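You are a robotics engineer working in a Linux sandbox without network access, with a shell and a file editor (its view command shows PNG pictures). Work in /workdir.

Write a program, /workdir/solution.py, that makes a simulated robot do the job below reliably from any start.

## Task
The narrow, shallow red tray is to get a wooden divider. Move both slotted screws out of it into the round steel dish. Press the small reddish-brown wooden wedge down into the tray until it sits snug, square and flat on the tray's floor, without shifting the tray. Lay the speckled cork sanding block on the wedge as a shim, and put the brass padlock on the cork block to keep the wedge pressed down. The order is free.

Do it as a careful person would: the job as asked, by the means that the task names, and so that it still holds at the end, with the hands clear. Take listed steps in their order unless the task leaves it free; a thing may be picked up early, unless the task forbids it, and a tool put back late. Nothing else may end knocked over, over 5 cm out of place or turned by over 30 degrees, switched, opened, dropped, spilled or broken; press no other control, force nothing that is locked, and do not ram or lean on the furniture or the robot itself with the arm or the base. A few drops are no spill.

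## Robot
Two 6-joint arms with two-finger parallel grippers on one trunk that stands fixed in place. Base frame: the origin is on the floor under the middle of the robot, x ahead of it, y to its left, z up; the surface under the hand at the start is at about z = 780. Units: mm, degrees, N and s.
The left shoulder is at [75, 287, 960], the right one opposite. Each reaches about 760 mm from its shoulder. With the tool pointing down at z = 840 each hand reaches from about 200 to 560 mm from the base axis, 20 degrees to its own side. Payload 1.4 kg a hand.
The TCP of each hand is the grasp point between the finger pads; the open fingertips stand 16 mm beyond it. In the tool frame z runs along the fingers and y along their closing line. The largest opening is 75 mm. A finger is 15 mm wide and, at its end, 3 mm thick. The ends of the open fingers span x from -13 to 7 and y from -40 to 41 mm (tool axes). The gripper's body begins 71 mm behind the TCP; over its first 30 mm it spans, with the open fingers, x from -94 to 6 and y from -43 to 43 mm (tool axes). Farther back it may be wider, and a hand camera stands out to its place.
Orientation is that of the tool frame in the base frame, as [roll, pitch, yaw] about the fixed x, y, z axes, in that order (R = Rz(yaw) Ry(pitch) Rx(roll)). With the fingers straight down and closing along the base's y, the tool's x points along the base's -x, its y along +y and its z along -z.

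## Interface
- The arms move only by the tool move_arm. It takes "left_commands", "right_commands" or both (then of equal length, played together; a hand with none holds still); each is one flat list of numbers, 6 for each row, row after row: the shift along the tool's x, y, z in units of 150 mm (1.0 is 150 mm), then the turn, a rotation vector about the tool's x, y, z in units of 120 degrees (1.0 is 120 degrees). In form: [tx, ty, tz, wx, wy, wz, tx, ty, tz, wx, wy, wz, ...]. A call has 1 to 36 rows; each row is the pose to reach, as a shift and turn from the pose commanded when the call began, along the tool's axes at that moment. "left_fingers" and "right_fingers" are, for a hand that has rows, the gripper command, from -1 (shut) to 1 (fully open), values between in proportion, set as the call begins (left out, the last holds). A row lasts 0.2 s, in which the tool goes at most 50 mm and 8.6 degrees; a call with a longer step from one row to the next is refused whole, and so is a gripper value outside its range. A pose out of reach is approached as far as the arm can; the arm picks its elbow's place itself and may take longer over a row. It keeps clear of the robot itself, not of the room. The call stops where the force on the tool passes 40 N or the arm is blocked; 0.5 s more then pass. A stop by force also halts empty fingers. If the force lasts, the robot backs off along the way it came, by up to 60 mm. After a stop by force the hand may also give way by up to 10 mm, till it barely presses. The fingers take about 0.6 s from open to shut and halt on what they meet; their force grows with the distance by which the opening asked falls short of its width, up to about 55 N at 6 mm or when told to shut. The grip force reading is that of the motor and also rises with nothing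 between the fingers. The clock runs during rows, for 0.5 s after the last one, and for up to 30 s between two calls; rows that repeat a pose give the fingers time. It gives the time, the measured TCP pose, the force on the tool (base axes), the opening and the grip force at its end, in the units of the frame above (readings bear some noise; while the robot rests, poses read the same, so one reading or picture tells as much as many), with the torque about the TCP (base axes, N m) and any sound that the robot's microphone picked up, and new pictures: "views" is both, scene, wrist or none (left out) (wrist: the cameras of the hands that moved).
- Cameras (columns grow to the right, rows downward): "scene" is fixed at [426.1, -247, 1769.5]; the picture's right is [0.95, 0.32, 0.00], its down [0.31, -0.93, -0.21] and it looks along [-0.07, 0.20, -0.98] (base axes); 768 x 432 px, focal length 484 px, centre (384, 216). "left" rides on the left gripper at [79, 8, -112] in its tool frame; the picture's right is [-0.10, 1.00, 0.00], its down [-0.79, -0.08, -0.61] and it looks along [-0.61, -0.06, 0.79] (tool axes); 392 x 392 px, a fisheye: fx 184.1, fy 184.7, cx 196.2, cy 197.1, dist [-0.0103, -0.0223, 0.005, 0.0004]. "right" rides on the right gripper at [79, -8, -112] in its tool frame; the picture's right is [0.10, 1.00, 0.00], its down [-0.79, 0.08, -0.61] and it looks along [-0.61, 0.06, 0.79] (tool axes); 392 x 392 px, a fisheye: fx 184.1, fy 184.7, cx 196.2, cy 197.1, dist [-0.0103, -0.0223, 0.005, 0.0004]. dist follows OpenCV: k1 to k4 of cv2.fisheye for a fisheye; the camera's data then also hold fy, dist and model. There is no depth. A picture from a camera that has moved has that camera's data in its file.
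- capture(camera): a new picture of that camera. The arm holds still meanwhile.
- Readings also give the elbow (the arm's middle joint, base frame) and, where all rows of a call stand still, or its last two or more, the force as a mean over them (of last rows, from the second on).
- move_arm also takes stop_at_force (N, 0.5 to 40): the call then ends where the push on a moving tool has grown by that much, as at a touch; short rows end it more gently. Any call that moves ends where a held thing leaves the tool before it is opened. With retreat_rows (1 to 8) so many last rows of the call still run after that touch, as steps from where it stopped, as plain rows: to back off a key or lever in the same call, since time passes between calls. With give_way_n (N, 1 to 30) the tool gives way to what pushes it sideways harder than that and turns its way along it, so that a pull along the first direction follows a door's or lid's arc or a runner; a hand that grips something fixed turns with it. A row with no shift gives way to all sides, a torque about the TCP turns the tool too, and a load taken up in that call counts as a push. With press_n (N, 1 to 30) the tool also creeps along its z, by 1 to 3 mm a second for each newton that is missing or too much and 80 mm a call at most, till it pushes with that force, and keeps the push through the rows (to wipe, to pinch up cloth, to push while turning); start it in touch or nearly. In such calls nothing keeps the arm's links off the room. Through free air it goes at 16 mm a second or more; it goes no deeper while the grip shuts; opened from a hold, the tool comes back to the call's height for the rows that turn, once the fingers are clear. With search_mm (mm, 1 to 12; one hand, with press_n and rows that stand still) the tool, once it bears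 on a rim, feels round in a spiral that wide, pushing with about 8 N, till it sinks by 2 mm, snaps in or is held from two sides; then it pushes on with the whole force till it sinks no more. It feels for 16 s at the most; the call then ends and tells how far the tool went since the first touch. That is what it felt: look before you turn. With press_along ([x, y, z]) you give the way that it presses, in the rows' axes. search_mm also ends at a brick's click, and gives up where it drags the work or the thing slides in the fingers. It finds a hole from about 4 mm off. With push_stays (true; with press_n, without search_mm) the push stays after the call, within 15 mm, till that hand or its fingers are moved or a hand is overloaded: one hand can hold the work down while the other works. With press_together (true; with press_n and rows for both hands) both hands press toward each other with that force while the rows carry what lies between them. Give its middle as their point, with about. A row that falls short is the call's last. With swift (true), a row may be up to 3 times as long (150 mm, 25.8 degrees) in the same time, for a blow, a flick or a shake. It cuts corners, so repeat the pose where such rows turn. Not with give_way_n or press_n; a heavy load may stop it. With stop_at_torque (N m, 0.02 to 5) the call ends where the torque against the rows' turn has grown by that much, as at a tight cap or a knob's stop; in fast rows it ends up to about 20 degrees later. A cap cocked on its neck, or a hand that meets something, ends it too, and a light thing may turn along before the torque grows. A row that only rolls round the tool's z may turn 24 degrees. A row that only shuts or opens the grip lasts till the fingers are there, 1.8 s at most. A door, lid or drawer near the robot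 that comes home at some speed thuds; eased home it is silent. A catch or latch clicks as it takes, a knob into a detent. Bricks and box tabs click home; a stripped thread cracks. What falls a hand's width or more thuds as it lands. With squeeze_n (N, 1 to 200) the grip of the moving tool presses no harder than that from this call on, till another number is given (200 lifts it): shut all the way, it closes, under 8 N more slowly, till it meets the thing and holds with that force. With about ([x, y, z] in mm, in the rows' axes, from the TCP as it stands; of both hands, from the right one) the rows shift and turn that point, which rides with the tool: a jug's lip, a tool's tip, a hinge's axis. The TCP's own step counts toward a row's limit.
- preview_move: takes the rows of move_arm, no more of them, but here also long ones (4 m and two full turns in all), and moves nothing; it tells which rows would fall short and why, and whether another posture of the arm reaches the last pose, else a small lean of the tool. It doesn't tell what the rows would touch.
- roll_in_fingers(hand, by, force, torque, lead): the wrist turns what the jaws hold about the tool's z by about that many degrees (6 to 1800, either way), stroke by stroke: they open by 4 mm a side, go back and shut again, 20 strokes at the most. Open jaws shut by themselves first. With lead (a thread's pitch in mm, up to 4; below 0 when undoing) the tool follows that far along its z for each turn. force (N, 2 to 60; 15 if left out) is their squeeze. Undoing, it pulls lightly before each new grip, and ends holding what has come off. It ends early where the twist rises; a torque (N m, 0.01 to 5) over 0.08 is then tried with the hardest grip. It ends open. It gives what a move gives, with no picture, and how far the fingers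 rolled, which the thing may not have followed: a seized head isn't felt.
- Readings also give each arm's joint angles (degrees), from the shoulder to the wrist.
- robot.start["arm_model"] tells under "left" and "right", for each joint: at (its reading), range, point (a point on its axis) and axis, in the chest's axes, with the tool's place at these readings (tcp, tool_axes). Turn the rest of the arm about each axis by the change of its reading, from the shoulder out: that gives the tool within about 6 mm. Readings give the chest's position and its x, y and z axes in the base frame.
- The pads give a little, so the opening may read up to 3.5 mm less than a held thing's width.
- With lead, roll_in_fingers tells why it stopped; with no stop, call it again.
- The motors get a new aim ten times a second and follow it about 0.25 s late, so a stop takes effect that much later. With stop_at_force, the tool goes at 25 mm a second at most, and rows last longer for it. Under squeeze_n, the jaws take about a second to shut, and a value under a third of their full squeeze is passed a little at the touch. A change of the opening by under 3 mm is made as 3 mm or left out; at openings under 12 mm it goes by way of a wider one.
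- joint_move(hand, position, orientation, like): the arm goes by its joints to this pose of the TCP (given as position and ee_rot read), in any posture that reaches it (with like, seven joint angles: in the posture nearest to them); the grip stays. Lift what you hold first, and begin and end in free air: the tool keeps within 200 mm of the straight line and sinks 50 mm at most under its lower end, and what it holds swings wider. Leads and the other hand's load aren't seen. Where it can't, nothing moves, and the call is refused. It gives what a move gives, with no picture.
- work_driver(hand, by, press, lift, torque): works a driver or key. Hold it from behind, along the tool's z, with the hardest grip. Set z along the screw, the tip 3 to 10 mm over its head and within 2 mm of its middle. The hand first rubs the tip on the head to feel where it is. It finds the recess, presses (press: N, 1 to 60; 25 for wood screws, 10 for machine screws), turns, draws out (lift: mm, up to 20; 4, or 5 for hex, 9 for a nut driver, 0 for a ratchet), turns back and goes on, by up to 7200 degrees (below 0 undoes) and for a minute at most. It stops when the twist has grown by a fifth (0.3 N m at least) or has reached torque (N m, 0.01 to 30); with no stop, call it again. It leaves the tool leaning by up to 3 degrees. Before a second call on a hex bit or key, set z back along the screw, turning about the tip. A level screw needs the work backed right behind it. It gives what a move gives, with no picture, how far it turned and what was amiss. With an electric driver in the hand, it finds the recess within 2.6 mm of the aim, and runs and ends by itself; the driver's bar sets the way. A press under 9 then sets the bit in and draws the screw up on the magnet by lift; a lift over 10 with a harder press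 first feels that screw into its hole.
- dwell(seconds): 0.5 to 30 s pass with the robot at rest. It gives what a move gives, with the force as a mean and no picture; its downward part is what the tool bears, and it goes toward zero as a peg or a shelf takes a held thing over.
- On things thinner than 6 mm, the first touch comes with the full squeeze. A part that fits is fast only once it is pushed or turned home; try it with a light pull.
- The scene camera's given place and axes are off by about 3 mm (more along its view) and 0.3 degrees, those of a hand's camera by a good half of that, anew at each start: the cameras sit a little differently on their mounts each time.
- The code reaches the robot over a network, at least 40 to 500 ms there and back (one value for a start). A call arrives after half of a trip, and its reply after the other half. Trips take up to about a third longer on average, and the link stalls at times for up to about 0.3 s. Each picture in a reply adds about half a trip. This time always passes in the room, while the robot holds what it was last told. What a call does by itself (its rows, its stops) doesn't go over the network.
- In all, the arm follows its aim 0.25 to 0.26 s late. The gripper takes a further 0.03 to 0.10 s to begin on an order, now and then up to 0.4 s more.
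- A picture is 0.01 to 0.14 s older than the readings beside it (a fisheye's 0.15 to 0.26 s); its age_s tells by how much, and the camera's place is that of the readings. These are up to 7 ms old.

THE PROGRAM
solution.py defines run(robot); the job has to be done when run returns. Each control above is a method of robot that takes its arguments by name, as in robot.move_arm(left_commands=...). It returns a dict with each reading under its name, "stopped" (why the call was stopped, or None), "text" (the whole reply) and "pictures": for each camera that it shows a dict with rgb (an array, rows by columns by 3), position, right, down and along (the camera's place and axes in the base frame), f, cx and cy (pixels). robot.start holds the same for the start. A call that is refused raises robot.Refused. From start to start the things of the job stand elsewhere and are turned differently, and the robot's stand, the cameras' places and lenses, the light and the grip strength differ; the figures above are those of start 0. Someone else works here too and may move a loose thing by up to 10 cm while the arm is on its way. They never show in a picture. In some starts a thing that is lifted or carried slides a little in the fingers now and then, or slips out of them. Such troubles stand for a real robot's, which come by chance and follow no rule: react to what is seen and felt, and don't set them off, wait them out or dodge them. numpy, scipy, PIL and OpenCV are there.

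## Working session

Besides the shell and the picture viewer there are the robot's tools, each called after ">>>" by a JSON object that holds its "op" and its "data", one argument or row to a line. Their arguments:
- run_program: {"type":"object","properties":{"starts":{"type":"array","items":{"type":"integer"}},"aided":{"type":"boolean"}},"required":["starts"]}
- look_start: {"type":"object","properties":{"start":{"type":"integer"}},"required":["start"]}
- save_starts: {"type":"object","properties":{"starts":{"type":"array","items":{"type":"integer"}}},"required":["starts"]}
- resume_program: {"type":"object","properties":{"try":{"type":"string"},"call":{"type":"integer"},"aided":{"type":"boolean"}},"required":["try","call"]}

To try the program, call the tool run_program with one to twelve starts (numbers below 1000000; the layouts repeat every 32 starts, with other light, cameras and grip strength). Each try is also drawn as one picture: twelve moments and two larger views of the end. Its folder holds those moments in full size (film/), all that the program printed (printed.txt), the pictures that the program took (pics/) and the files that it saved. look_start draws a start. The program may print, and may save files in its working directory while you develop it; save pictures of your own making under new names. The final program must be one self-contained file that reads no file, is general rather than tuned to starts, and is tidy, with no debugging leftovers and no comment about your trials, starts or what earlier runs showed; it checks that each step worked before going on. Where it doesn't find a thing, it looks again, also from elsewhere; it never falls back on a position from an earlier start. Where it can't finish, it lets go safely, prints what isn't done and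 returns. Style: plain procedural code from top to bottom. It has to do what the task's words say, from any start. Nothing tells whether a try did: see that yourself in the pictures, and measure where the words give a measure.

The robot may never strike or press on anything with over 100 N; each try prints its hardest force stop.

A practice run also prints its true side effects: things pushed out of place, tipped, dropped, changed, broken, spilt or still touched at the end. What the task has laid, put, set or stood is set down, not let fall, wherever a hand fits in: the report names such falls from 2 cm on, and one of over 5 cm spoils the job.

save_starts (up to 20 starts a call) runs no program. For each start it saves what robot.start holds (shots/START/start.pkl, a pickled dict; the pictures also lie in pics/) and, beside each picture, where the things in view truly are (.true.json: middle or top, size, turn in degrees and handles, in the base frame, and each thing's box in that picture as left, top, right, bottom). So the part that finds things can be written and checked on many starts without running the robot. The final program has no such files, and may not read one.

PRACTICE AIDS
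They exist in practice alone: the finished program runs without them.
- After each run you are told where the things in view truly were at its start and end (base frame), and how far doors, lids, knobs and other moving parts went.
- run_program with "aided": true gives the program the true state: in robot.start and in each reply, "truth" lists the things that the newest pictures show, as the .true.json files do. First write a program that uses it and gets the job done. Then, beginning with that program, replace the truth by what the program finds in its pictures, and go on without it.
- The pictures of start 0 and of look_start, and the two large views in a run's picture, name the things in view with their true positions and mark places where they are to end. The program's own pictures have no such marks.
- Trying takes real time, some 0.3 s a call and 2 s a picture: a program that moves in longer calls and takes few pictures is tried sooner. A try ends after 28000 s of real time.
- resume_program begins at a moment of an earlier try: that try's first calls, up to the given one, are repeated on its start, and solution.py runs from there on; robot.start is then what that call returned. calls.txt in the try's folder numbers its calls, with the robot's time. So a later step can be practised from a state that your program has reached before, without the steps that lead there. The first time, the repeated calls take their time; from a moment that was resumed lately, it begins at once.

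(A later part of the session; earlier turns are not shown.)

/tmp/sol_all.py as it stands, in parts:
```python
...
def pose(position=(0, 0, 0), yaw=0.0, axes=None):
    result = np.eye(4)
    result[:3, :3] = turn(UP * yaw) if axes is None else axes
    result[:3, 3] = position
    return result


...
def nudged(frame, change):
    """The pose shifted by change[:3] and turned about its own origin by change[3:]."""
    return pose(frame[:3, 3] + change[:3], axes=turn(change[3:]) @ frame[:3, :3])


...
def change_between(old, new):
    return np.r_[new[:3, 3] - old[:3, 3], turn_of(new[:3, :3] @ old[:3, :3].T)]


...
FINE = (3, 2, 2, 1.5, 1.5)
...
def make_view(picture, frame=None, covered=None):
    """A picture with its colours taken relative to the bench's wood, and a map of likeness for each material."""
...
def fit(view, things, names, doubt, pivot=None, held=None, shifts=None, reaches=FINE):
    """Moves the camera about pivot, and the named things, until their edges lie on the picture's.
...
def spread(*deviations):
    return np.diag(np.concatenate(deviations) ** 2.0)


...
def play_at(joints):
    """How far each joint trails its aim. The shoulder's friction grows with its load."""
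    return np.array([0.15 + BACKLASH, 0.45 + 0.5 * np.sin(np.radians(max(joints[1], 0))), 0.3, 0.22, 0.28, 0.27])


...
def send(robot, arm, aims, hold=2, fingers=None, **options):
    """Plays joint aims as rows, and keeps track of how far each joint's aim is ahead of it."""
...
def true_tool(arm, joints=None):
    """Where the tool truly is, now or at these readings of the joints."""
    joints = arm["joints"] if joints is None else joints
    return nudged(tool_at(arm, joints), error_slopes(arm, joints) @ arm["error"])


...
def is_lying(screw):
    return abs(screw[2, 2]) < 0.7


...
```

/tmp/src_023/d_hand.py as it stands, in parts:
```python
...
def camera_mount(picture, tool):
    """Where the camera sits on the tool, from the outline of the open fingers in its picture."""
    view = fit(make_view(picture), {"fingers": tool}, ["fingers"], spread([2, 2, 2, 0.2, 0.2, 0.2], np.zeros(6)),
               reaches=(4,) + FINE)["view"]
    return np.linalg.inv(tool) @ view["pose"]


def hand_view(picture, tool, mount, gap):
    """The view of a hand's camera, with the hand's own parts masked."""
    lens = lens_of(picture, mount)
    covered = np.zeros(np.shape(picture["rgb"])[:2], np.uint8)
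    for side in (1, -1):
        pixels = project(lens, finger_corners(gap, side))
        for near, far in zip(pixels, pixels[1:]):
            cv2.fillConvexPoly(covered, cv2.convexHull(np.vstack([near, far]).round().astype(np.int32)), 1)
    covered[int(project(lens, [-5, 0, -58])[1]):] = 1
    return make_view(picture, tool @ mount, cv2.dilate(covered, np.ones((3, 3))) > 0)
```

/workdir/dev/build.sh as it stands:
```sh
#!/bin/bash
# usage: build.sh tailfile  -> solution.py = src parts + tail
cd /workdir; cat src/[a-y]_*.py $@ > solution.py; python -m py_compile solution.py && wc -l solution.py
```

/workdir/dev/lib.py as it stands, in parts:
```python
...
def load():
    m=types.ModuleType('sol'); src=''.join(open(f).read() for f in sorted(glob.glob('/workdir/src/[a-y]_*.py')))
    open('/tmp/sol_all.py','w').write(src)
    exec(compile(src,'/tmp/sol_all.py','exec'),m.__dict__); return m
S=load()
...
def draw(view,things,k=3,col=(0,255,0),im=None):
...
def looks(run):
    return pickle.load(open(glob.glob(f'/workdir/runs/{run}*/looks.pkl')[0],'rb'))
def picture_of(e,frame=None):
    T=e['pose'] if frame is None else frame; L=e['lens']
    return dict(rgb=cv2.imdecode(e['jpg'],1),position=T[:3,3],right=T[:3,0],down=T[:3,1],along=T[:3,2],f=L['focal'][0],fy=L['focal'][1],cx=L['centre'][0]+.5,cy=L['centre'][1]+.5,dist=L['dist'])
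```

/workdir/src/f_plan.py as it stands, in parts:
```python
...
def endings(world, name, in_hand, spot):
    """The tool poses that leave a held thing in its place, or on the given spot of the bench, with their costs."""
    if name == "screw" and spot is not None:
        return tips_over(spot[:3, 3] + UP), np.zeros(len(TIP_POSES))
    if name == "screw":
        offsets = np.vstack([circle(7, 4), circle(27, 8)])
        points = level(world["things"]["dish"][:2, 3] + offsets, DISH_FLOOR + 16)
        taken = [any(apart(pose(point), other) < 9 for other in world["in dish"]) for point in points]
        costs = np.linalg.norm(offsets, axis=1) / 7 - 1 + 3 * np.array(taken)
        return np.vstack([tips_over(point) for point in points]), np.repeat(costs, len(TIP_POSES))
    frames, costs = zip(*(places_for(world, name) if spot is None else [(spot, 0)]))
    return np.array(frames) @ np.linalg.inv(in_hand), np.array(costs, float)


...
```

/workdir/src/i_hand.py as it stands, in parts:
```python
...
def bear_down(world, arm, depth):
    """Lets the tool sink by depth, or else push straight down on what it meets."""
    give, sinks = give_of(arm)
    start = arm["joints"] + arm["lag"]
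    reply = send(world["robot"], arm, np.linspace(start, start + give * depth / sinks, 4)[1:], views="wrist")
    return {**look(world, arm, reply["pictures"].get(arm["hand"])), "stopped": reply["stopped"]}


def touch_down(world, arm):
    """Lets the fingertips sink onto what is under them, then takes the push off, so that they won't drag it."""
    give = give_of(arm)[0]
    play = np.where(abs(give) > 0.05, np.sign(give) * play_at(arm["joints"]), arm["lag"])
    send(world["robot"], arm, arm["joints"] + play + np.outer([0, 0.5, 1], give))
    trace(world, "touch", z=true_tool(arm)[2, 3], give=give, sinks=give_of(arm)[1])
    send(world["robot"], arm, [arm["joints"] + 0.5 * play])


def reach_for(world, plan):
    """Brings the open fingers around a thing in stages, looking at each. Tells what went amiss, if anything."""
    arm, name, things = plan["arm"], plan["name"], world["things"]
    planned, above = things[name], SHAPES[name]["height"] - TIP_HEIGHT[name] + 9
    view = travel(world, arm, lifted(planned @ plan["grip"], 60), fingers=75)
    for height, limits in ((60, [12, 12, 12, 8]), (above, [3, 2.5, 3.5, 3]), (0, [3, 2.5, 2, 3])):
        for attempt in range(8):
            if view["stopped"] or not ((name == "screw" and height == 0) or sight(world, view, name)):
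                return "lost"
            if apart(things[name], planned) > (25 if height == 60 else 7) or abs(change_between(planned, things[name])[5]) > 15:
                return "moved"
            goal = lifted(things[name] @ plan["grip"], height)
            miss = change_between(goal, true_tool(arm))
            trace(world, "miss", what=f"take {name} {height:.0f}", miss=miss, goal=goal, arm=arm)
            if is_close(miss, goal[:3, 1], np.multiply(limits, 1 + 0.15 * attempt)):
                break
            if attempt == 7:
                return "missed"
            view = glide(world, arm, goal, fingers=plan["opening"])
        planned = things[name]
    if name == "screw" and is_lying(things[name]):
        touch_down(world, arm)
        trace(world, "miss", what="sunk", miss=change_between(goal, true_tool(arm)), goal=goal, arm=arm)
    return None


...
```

```bash
cd /workdir/dev; cat > /tmp/v.py <<'EOF'
import sys; sys.path.insert(0,'/workdir/dev')
from lib import *
d='/workdir/runs/026_start46'
L=pickle.load(open(d+'/looks.pkl','rb')); e=[e for e in L if e['hand']=='right'][0]
p=picture_of(e); p['rgb']=cv2.imread(d+'/pics/000_right.png')[:,:,::-1]
v=S.make_view(p); v['pose']=e['mount']
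a=draw(v,{'fingers':np.eye(4)},4)[4*170:4*330,4*50:4*345]
cv2.imwrite('/tmp/m.png',a)
print(S.fit(v,{'fingers':np.eye(4)},['fingers'],S.spread([.01]*6,np.zeros(6)),reaches=(1.5,))['met'])
# all runs: start estimate against the median of later pictures
seen=set()
for d in sorted(glob.glob('/workdir/runs/01[3-9]_*')+glob.glob('/workdir/runs/02*')):
  k=d.split('start')[1]
  if k in seen: continue
  try: L=pickle.load(open(d+'/looks.pkl','rb'))
  except Exception: continue
  if len(L)<20: continue
  seen.add(k); line=k
  for h in ('left','right'):
    out=[]
    for e in [e for e in L if e['hand']==h and e['gap']>74.5][:8]:
        v=S.make_view(picture_of(e)); v['pose']=e['mount']; m=e['mount']
        r=S.fit(v,{'fingers':np.eye(4)},['fingers'],S.spread([3,3,3,.2,.2,.2],np.zeros(6)),reaches=(4,)+S.FINE)
        out.append((*(r['view']['pose']-m)[:3,3],r['met']['fingers'][0]))
    if out: out=np.array(out); line+=f"  {h[0]} n{len(out)} {np.median(out,0)} first {out[0,2:]} ptp {np.ptp(out[:,2]):.1f}"
  print(line)
EOF
python /tmp/v.py
```

```text
{'fingers': (np.float64(0.5649100542068481), np.int64(48))}
10  l n1 [ 0.09  0.03 -0.11  1.  ] first [-0.11  1.  ] ptp 0.0  r n8 [ 0.06 -0.05  0.08  0.98] first [0.16 0.98] ptp 0.6
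11  l n8 [-0.02 -0.01  0.15  1.  ] first [0.23 1.  ] ptp 0.3  r n8 [ 0.01  0.03 -0.    0.98] first [0.07 0.99] ptp 0.4
4  l n8 [ 0.33  0.01 -0.31  0.98] first [0.12 0.98] ptp 1.1  r n8 [ 0.41 -0.06 -0.56  1.  ] first [0.08 0.97] ptp 0.9
5  l n1 [0.14 0.01 0.02 1.  ] first [0.02 1.  ] ptp 0.0  r n8 [ 0.17 -0.02 -0.12  1.  ] first [0.61 0.98] ptp 0.8
6  l n1 [ 0.04 -0.01  0.21  0.99] first [0.21 0.99] ptp 0.0  r n8 [ 0.04 -0.01  0.11  0.99] first [0.1 1. ] ptp 0.2
7  l n1 [0.04 0.01 0.13 0.99] first [0.13 0.99] ptp 0.0  r n8 [ 0.11 -0.07  0.06  1.  ] first [0.26 0.98] ptp 0.3
8  l n1 [ 0.14 -0.01  0.06  0.99] first [0.06 0.99] ptp 0.0  r n8 [ 0.04 -0.1   0.03  1.  ] first [0.02 0.96] ptp 0.4
9  l n8 [0.09 0.03 0.03 1.  ] first [0.1  0.97] ptp 0.7  r n8 [-0.02 -0.04  0.12  0.98] first [0.16 0.94] ptp 0.6
12  l n8 [-0.03  0.03  0.02  0.99] first [0.11 0.99] ptp 0.9  r n8 [-0.01 -0.01 -0.12  1.  ] first [-0.05  1.  ] ptp 0.2
13  l n8 [ 0.09  0.02 -0.32  0.99] first [-0.23  1.  ] ptp 0.6  r n8 [ 0.03  0.02 -0.15  1.  ] first [-0.11  1.  ] ptp 0.3
14  l n1 [0.04 0.01 0.03 1.  ] first [0.03 1.  ] ptp 0.0  r n8 [-0.02 -0.04  0.14  1.  ] first [0.18 1.  ] ptp 0.4
16  l n8 [ 0.29  0.05 -0.08  1.  ] first [-0.11  1.  ] ptp 0.2  r n4 [ 0.02 -0.04 -0.22  0.99] first [-0.17  0.98] ptp 0.3
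17  l n5 [0.06 0.02 0.22 0.99] first [0.16 0.99] ptp 0.1  r n8 [0.04 0.   0.03 0.99] first [0.06 1.  ] ptp 0.8
18  l n8 [0.04 0.01 0.2  1.  ] first [0.24 1.  ] ptp 0.7  r n8 [ 0.17 -0.02 -0.15  1.  ] first [0.24 0.97] ptp 0.9
19  l n1 [0.07 0.02 0.11 1.  ] first [0.11 1.  ] ptp 0.0  r n8 [ 0.08 -0.06  0.2   0.99] first [0.2  0.98] ptp 0.6
20  l n8 [ 0.04 -0.02  0.14  0.99] first [0.5  0.96] ptp 0.8  r n8 [ 0.51 -0.15 -0.76  0.99] first [-0.17  0.99] ptp 1.0
21  l n8 [ 0.05 -0.02 -0.08  0.99] first [0.09 1.  ] ptp 0.4  r n8 [-0.06  0.    0.3   1.  ] first [0.23 0.98] ptp 0.5
22  l n1 [-0.02  0.03  0.16  1.  ] first [0.16 1.  ] ptp 0.0  r n8 [-0.05 -0.01  0.16  1.  ] first [0.19 1.  ] ptp 0.6
3  l n1 [-0.02  0.02  0.38  1.  ] first [0.38 1.  ] ptp 0.0  r n8 [ 0.07 -0.04 -0.21  1.  ] first [-0.41  0.98] ptp 0.5
23  l n1 [-0.03  0.03  0.13  1.  ] first [0.13 1.  ] ptp 0.0  r n8 [ 0.18 -0.08 -0.33  1.  ] first [-0.34  0.98] ptp 0.7
24  l n8 [ 0.07 -0.01 -0.3   0.97] first [-0.11  0.97] ptp 1.3  r n8 [ 0.1  -0.01 -0.06  0.99] first [-0.04  0.99] ptp 0.1
25  l n8 [ 0.2   0.07 -0.26  1.  ] first [-0.22  0.99] ptp 0.2  r n8 [-0.01  0.    0.05  1.  ] first [0.14 1.  ] ptp 0.2
27  l n1 [ 0.15 -0.01 -0.09  0.99] first [-0.09  0.99] ptp 0.0  r n8 [ 0.08 -0.04 -0.01  0.99] first [-0.03  0.98] ptp 0.2
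28  l n8 [ 0.09  0.1  -0.43  0.99] first [-0.08  1.  ] ptp 0.6  r n8 [ 0.08 -0.03 -0.28  1.  ] first [-0.23  1.  ] ptp 0.2
29  l n1 [-0.03 -0.02  0.42  0.99] first [0.42 0.99] ptp 0.0  r n8 [-0.   -0.03  0.14  1.  ] first [0.09 1.  ] ptp 0.3
30  l n1 [ 0.02 -0.01  0.16  1.  ] first [0.16 1.  ] ptp 0.0  r n8 [ 0.22 -0.05 -0.41  0.99] first [-0.3  1. ] ptp 0.3
31  l n5 [ 0.12  0.05 -0.03  1.  ] first [0.02 1.  ] ptp 0.1  r n8 [ 0.09 -0.   -0.09  1.  ] first [-0.01  1.  ] ptp 0.2
35  l n8 [ 0.07 -0.01  0.06  0.99] first [0.12 0.99] ptp 0.2  r n8 [ 0.04 -0.03 -0.01  1.  ] first [-0.01  1.  ] ptp 0.7
46  l n8 [ 0.17  0.05 -0.13  0.99] first [-0.09  1.  ] ptp 0.3  r n8 [-2.8  -1.53  4.03  1.  ] first [4.98 1.  ] ptp 1.1
55  l n7 [0.07 0.03 0.08 1.  ] first [0.05 1.  ] ptp 0.3  r n8 [ 0.31 -0.02 -0.29  1.  ] first [-0.25  0.98] ptp 0.6
61  l n1 [ 0.05 -0.01 -0.03  1.  ] first [-0.03  1.  ] ptp 0.0  r n8 [ 0.03 -0.11  0.01  1.  ] first [-0.01  1.  ] ptp 0.2
```

View /tmp/m.png

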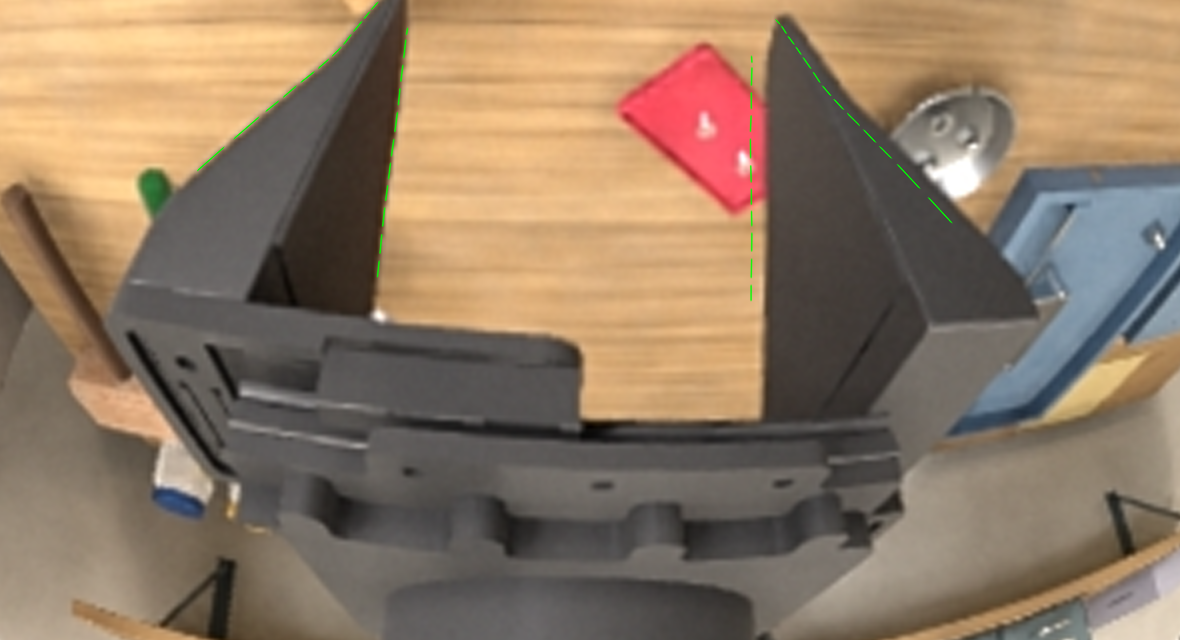

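```bash
cd /workdir; python - <<'EOF'
p='src/d_hand.py'; s=open(p).read()
i=s.index('    view = fit(make_view(picture)'); j=s.index('def hand_view')
s=s[:i]+'''    view, doubt = make_view(picture), spread([2, 2, 2, 0.2, 0.2, 0.2], np.zeros(6))
    fits = [fit({**view, "pose": pose(shift) @ view["pose"]}, {"fingers": tool}, ["fingers"], doubt, reaches=(4,) + FINE)
            for shift in itertools.product((0, -2.5, 2.5), repeat=3)]
    best = max(result["met"]["fingers"][0] for result in fits)
    good = [result["view"]["pose"] for result in fits if result["met"]["fingers"][0] > best - 0.05]
    return np.linalg.inv(tool) @ nudged(view["pose"], np.median([change_between(view["pose"], frame) for frame in good], 0))


'''+s[j:]
open(p,'w').write(s)
p='src/i_hand.py'; s=open(p).read()
i=s.index('def touch_down('); j=s.index('def reach_for(')
s=s[:i]+'''def settle(world, arm, goal):
    """Brings the fingertips right down to the goal's height, then takes any push off, so that they drag nothing."""
    for _ in range(3):
        high = true_tool(arm)[2, 3] - goal[2, 3]
        if high > 0.9:
            bear_down(world, arm, high - 0.3)
    play = play_at(arm["joints"])
    send(world["robot"], arm, [arm["joints"] + 0.4 * np.clip(arm["lag"], -play, play)])


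'''+s[j:]
s=s.replace('''    if name == "screw" and is_lying(things[name]):
        touch_down(world, arm)
''','''    if name == "screw":
        settle(world, arm, goal)
''')
open(p,'w').write(s)
EOF
cd dev; cat > /tmp/v.py <<'EOF'
import sys; sys.path.insert(0,'/workdir/dev')
from lib import *
import time
seen=set(); out=[]
for d in sorted(glob.glob('/workdir/runs/01[3-9]_*')+glob.glob('/workdir/runs/02*')):
  k=d.split('start')[1]
  if k in seen: continue
  try: L=pickle.load(open(d+'/looks.pkl','rb'))
  except Exception: continue
  if len(L)<20: continue
  seen.add(k)
  for h in ('left','right'):
    es=[e for e in L if e['hand']==h and e['gap']>74.5][:8]
    if not es: continue
    ref=[]
    for e in es:
        v=S.make_view(picture_of(e)); v['pose']=e['mount']
        ref.append(S.fit(v,{'fingers':np.eye(4)},['fingers'],S.spread([3,3,3,.2,.2,.2],np.zeros(6)),reaches=(4,)+S.FINE)['view']['pose'][:3,3])
    j=json.load(open(f'{d}/pics/000_{h}.json'))
    nominal=S.pose([79,8 if h=='left' else -8,-112],axes=e['mount'][:3,:3])
    p=picture_of(e,nominal); p['rgb']=cv2.imread(f'{d}/pics/000_{h}.png')[:,:,::-1]
    t=time.time(); m=S.camera_mount(p,np.eye(4)); t=time.time()-t
    out.append((m[:3,3]-np.median(ref,0)))
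    if abs(out[-1]).max()>.7: print(k,h,out[-1])
print(np.mean(out,0),np.std(out,0),t)
EOF
python /tmp/v.py
```

```text
20 right [-0.48  0.14  0.75]
46 right [-0.59  0.06  1.15]
[-0.08  0.    0.09] [0.13 0.05 0.25] 0.2044832706451416
```

```bash
cd /workdir; dev/build.sh dev/x_trace.py dev/x_pinch3.py
```

```text
1848 solution.py
```

>>> {"op": "run_program", "data": {
  "starts": [46,12,27,21],
  "aided": true
}}

```text
start 46: the program ran to its end; ended at 435 s after 163 calls; force stops 0; side effects: none; picture: runs/027_start46/film.png
truly, at the start (base frame, mm): slotted screw middle [521.0, -143.0, 791.0], turned 45.0 degrees; steel dish middle [535.0, 37.0, 790.0], turned 95.0 degrees; slotted screw middle [553.0, -112.0, 791.0], turned 45.0 degrees; wood offcut middle [352.0, -197.0, 789.0], turned -4.0 degrees; screw tray top [535.0, -129.0, 784.0], turned 45.0 degrees; sanding block middle [383.0, -312.0, 795.0], turned -59.0 degrees; padlock middle [325.0, 34.0, 787.0], turned 28.0 degrees; stay nut middle [518.0, 25.0, 788.0], turned 120.0 degrees; stay nut middle [533.0, 58.0, 788.0], turned 95.0 degrees; red screw tray middle [535.0, -129.0, 786.0], turned 45.0 degrees; stay nut middle [554.0, 28.0, 788.0], turned 145.0 degrees; middle bench drawer middle [440.0, 10.0, 650.0], slid to 0.0 (shut 0.0, open 328.0); hardwood block middle [640.0, -435.0, 805.0], turned -177.0 degrees
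truly, at the end (base frame, mm): slotted screw middle [512.0, -157.0, 788.0], turned -51.0 degrees; steel dish middle [535.0, 37.0, 790.0], turned 95.0 degrees; slotted screw middle [549.0, -110.0, 787.0], turned 169.0 degrees; wood offcut middle [352.0, -197.0, 789.0], turned -4.0 degrees; screw tray top [532.0, -135.0, 784.0], turned 46.0 degrees; sanding block middle [383.0, -312.0, 795.0], turned -59.0 degrees; padlock middle [325.0, 34.0, 787.0], turned 28.0 degrees; red screw tray middle [532.0, -135.0, 786.0], turned 46.0 degrees; stay nut middle [518.0, 25.0, 788.0], turned 120.0 degrees; stay nut middle [554.0, 28.0, 788.0], turned 145.0 degrees; stay nut middle [533.0, 58.0, 788.0], turned 95.0 degrees; middle bench drawer middle [440.0, 10.0, 650.0], slid to 0.0 (shut 0.0, open 328.0); hardwood block middle [640.0, -435.0, 805.0], turned -177.0 degrees; key plate middle [760.0, -395.0, 782.0], turned -168.0 degrees; near latch rod of the blue locker door middle [662.0, 212.0, 793.0], slid to 0.0 (shut 0.0, open 16.0); left bench drawer middle [441.0, 503.0, 650.0], slid to 0.0 (shut 0.0, open 328.0)
truly, parts that move: middle bench drawer slides from 0 (shut) to 328 (open) mm: 0 at the start, 0 to 0 on the way, 0 at the end; left bench drawer slides from 0 (shut) to 328 (open) mm: 0 at the start, 0 to 0 on the way, 0 at the end; right bench drawer slides from 0 (shut) to 328 (open) mm: 0 at the start, 0 to 0 on the way, 0 at the end; near latch rod of the blue locker door slides from 0 (shut) to 16 (open) mm: 0 at the start, 0 to 0 on the way, 0 at the end
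calls 163 t 435.3

start 12: the program ran to its end; ended at 628 s after 191 calls; force stops 0; side effects: none; picture: runs/027_start12/film.png
truly, at the start (base frame, mm): slotted screw middle [551.0, -42.0, 791.0], turned -75.0 degrees; steel dish middle [519.0, 175.0, 790.0], turned 105.0 degrees; slotted screw middle [562.0, -85.0, 791.0], turned -75.0 degrees; wood offcut middle [450.0, -101.0, 789.0], turned -165.0 degrees; screw tray top [556.0, -61.0, 784.0], turned -75.0 degrees; sanding block middle [444.0, -307.0, 795.0], turned -174.0 degrees; padlock middle [396.0, 45.0, 787.0], turned -82.0 degrees; stay nut middle [504.0, 160.0, 788.0], turned 130.0 degrees; stay nut middle [514.0, 195.0, 788.0], turned 105.0 degrees; stay nut middle [539.0, 169.0, 788.0], turned 155.0 degrees; red screw tray middle [556.0, -61.0, 786.0], turned -75.0 degrees; middle bench drawer middle [490.0, 10.0, 650.0], slid to 0.0 (shut 0.0, open 328.0)
truly, at the end (base frame, mm): slotted screw middle [537.0, -24.0, 787.0], turned -93.0 degrees; steel dish middle [519.0, 175.0, 790.0], turned 105.0 degrees; slotted screw middle [558.0, -70.0, 791.0], turned -144.0 degrees; wood offcut middle [450.0, -101.0, 789.0], turned -165.0 degrees; screw tray top [549.0, -48.0, 784.0], turned -74.0 degrees; sanding block middle [444.0, -307.0, 795.0], turned -174.0 degrees; padlock middle [396.0, 45.0, 787.0], turned -82.0 degrees; red screw tray middle [549.0, -48.0, 786.0], turned -74.0 degrees; middle bench drawer middle [490.0, 10.0, 650.0], slid to 0.0 (shut 0.0, open 328.0); stay nut middle [504.0, 160.0, 788.0], turned 130.0 degrees; stay nut middle [539.0, 169.0, 788.0], turned 155.0 degrees; stay nut middle [514.0, 195.0, 788.0], turned 105.0 degrees; near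 latch rod of the blue locker door middle [712.0, 212.0, 793.0], slid to 0.0 (shut 0.0, open 16.0); right bench drawer middle [490.0, -484.0, 650.0], slid to 0.0 (shut 0.0, open 328.0); latch spindle of the blue locker door middle [850.0, 240.0, 809.0], turned to 0.0 degrees (shut 0.0, open 60.0); blue locker door middle [850.0, 285.0, 795.0], turned -90.0 degrees
truly, parts that move: middle bench drawer slides from 0 (shut) to 328 (open) mm: 0 at the start, 0 to 0 on the way, 0 at the end; left bench drawer slides from 0 (shut) to 328 (open) mm: 0 at the start, 0 to 0 on the way, 0 at the end; right bench drawer slides from 0 (shut) to 328 (open) mm: 0 at the start, 0 to 0 on the way, 0 at the end; near latch rod of the blue locker door slides from 0 (shut) to 16 (open) mm: 0 at the start, 0 to 0 on the way, 0 at the end; latch spindle of the blue locker door turns from 0 (shut) to 60 (open) degrees: 0 at the start, 0 to 0 on the way, 0 at the end
calls 191 t 627.5

start 27: the program ran to its end; ended at 424 s after 156 calls; force stops 0; side effects: none; picture: runs/027_start27/film.png
truly, at the start (base frame, mm): slotted screw middle [527.0, -138.0, 791.0], turned -170.0 degrees; steel dish middle [513.0, 33.0, 790.0], turned 65.0 degrees; slotted screw middle [482.0, -145.0, 791.0], turned -170.0 degrees; wood offcut middle [377.0, -252.0, 789.0], turned -96.0 degrees; screw tray top [507.0, -141.0, 784.0], turned -170.0 degrees; sanding block middle [466.0, -360.0, 795.0], turned -81.0 degrees; padlock middle [383.0, 104.0, 787.0], turned 112.0 degrees; stay nut middle [492.0, 31.0, 788.0], turned 90.0 degrees; stay nut middle [525.0, 16.0, 788.0], turned 115.0 degrees; stay nut middle [522.0, 52.0, 788.0], turned 65.0 degrees; red screw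 tray middle [507.0, -141.0, 786.0], turned -170.0 degrees; middle bench drawer middle [440.0, 10.0, 650.0], slid to 0.0 (shut 0.0, open 328.0); right bench drawer middle [440.0, -484.0, 650.0], slid to 0.0 (shut 0.0, open 328.0); hardwood block middle [640.0, -435.0, 805.0], turned -177.0 degrees
truly, at the end (base frame, mm): slotted screw middle [535.0, -128.0, 788.0], turned -11.0 degrees; steel dish middle [513.0, 33.0, 790.0], turned 65.0 degrees; slotted screw middle [501.0, -148.0, 787.0], turned -73.0 degrees; wood offcut middle [377.0, -252.0, 789.0], turned -96.0 degrees; screw tray top [508.0, -139.0, 784.0], turned -170.0 degrees; sanding block middle [466.0, -360.0, 795.0], turned -81.0 degrees; padlock middle [383.0, 104.0, 787.0], turned 112.0 degrees; red screw tray middle [508.0, -139.0, 786.0], turned -170.0 degrees; stay nut middle [525.0, 16.0, 788.0], turned 115.0 degrees; stay nut middle [492.0, 31.0, 788.0], turned 90.0 degrees; stay nut middle [522.0, 52.0, 788.0], turned 65.0 degrees; middle bench drawer middle [440.0, 10.0, 650.0], slid to 0.0 (shut 0.0, open 328.0); hardwood block middle [640.0, -435.0, 805.0], turned -177.0 degrees; key plate middle [760.0, -395.0, 782.0], turned -168.0 degrees; near latch rod of the blue locker door middle [662.0, 212.0, 793.0], slid to 0.0 (shut 0.0, open 16.0); left bench drawer middle [441.0, 503.0, 650.0], slid to 0.0 (shut 0.0, open 328.0)
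truly, parts that move: middle bench drawer slides from 0 (shut) to 328 (open) mm: 0 at the start, 0 to 0 on the way, 0 at the end; right bench drawer slides from 0 (shut) to 328 (open) mm: 0 at the start, 0 to 0 on the way, 0 at the end; left bench drawer slides from 0 (shut) to 328 (open) mm: 0 at the start, 0 to 0 on the way, 0 at the end; near latch rod of the blue locker door slides from 0 (shut) to 16 (open) mm: 0 at the start, 0 to 0 on the way, 0 at the end
calls 156 t 424.0

start 21: the program ran to its end; ended at 551 s after 181 calls; force stops 0; side effects: none; picture: runs/027_start21/film.png
truly, at the start (base frame, mm): slotted screw middle [595.0, -34.0, 791.0], turned 157.0 degrees; steel dish middle [541.0, 126.0, 790.0], turned 173.0 degrees; slotted screw middle [554.0, -16.0, 791.0], turned 157.0 degrees; wood offcut middle [418.0, -83.0, 789.0], turned -178.0 degrees; screw tray top [577.0, -26.0, 784.0], turned 157.0 degrees; sanding block middle [435.0, -175.0, 795.0], turned -159.0 degrees; padlock middle [424.0, 0.0, 787.0], turned 36.0 degrees; stay nut middle [520.0, 128.0, 788.0], turned 173.0 degrees; stay nut middle [549.0, 106.0, 788.0], turned -162.0 degrees; stay nut middle [554.0, 143.0, 788.0], turned -137.0 degrees; red screw tray middle [577.0, -26.0, 786.0], turned 157.0 degrees; middle bench drawer middle [490.0, 110.0, 650.0], slid to 0.0 (shut 0.0, open 328.0)
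truly, at the end (base frame, mm): slotted screw middle [599.0, -37.0, 787.0], turned -140.0 degrees; steel dish middle [541.0, 126.0, 790.0], turned 173.0 degrees; slotted screw middle [558.0, -21.0, 791.0], turned 127.0 degrees; wood offcut middle [418.0, -83.0, 789.0], turned -178.0 degrees; screw tray top [581.0, -31.0, 784.0], turned 157.0 degrees; sanding block middle [435.0, -175.0, 795.0], turned -159.0 degrees; padlock middle [424.0, 0.0, 787.0], turned 36.0 degrees; red screw tray middle [581.0, -31.0, 786.0], turned 157.0 degrees; stay nut middle [549.0, 106.0, 788.0], turned -162.0 degrees; stay nut middle [520.0, 128.0, 788.0], turned 173.0 degrees; stay nut middle [554.0, 143.0, 788.0], turned -137.0 degrees; middle bench drawer middle [490.0, 110.0, 650.0], slid to 0.0 (shut 0.0, open 328.0); hardwood block middle [690.0, -335.0, 805.0], turned -177.0 degrees; near latch rod of the blue locker door middle [712.0, 312.0, 793.0], slid to 0.0 (shut 0.0, open 16.0); right bench drawer middle [490.0, -384.0, 650.0], slid to 0.0 (shut 0.0, open 328.0); punch middle [710.0, -435.0, 791.0], turned -3.0 degrees
truly, parts that move: middle bench drawer slides from 0 (shut) to 328 (open) mm: 0 at the start, 0 to 0 on the way, 0 at the end; left bench drawer slides from 0 (shut) to 328 (open) mm: 0 at the start, 0 to 0 on the way, 0 at the end; right bench drawer slides from 0 (shut) to 328 (open) mm: 0 at the start, 0 to 0 on the way, 0 at the end; near latch rod of the blue locker door slides from 0 (shut) to 16 (open) mm: 0 at the start, 0 to 0 on the way, 0 at the end; latch spindle of the blue locker door turns from 0 (shut) to 60 (open) degrees: 0 at the start, 0 to 0 on the way, 0 at the end
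calls 181 t 551.0
```

```bash
cd /workdir/dev; ./pin 027
```

```text
0 l0 x-2.3 y0.7 z4.8 op17 0.0 16.9 dropped t2 27@156
0 l18 x-0.8 y1.0 z-2.2 op17 8.8 8.8 held t0 27@93
0 l18 x-0.9 y0.5 z-1.7 op17 9.0 9.0 held t0 27@68
0 l18 x0.4 y-0.2 z0.3 op17 8.8 8.8 held t0 27@44
0 l39 x0.3 y0.5 z-1.3 op17 8.4 8.4 held t1 21@170
0 l43 x-0.4 y0.7 z-0.3 op17 3.4 3.4 held t1 21@88
0 l43 x0.9 y-0.6 z-0.8 op17 8.4 8.4 held t1 12@87
0 l43 x1.4 y0.3 z0.0 op17 8.6 8.6 held t0 21@115
15 l43 x-0.7 y-0.6 z0.9 op20 3.2 3.2 held t1 21@143
165 l39 x0.3 y-1.2 z-1.1 op20 7.8 7.8 held t5 12@189
165 l39 x0.6 y1.2 z-0.4 op20 3.2 3.2 held t7 12@159
180 l0 x-0.2 y0.7 z-1.7 op17 3.4 3.4 held t0 27@32
180 l0 x-1.3 y-1.8 z-0.9 op17 8.5 8.5 held t0 27@105
180 l0 x-1.8 y-2.0 z0.2 op17 3.4 3.4 held t0 27@80
180 l0 x0.6 y0.8 z0.1 op17 3.2 3.2 held t0 27@56
180 l10 x-1.8 y-0.8 z-2.1 op17 3.6 3.6 held t1 46@100
180 l18 x-0.2 y-0.6 z0.6 op17 3.0 3.0 held t1 46@147
180 l18 x-0.3 y-0.4 z-0.6 op17 3.6 3.6 held t4 46@32
180 l18 x-0.9 y-0.6 z-1.3 op17 3.6 3.6 held t0 46@76
180 l18 x-1.7 y0.3 z-1.4 op17 3.3 3.6 held t0 46@54
180 l24 x-1.0 y-0.0 z-0.6 op17 3.3 3.3 held t1 46@161
180 l35 x-0.0 y-0.3 z0.3 op17 3.5 3.5 held t2 12@131
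180 l43 x1.0 y1.2 z-1.7 op17 8.0 8.0 held t2 21@41

      1 -1.0 held op28 t0
     24 1.0 held op28 t0
      1 1.0 held op28 t1
      2 1.0 held op28 t2
      2 1.0 held op28 t3
      1 1.0 held op28 t8
      2 1.0 lost op28 t?
```

```bash
cd /workdir; ls; ls src dev; wc -l src/*; cat dev/build.sh dev/final.sh
```

```text
__pycache__
dev
pics
runs
shots
solution.py
src
start0
dev:
build.sh
common.py
err.pkl
final.sh
kin.py
lg
lib.py
pin
sm
t_clut.py
t_cmd.py
t_crop.py
t_end.py
t_err.py
t_est.py
t_fing.py
t_fric.py
t_fric2.py
t_hand.py
t_held.py
t_j.py
t_k.py
t_lag.py
t_like.py
t_m2.py
t_model.py
t_model2.py
t_mount.py
t_mount2.py
t_over.py
t_pad.py
t_pics.py
t_plan.py
t_pos.py
t_scene.py
t_scr.py
t_scr2.py
t_scr3.py
t_scrbad.py
t_scrcache.py
t_screwlook.py
t_scrfalse.py
t_scrfuse.py
t_scrmove.py
t_scrset.py
t_scrshow.py
t_scrtpl.py
t_set.py
t_show.py
t_slide.py
t_sp.py
t_spk.py
t_tip.py
t_touch.py
t_tray.py
t_traymove.py
t_true.py
t_wrist.py
x_drop.py
x_fric.py
x_pinch.py
x_pinch2.py
x_pinch3.py
x_pos.py
x_press.py
x_settle.py
x_touch.py
x_trace.py
x_zero.py

src:
a_geom.py
b_see.py
c_arm.py
d_hand.py
e_map.py
f_plan.py
g_move.py
h_find.py
i_hand.py
j_job.py
  151 src/a_geom.py
  385 src/b_see.py
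  142 src/c_arm.py
   52 src/d_hand.py
  200 src/e_map.py
  206 src/f_plan.py
   96 src/g_move.py
  199 src/h_find.py
  189 src/i_hand.py
  129 src/j_job.py
 1749 total
#!/bin/bash
# usage: build.sh tailfile  -> solution.py = src parts + tail
cd /workdir; cat src/[a-y]_*.py $@ > solution.py; python -m py_compile solution.py && wc -l solution.py
#!/bin/bash
cd /workdir; cat src/[a-y]_*.py | grep -v '^\s*trace(' > solution.py; python -m py_compile solution.py && wc -l solution.py; grep -n "trace" solution.py; python -m pyflakes solution.py 2>/dev/null
```

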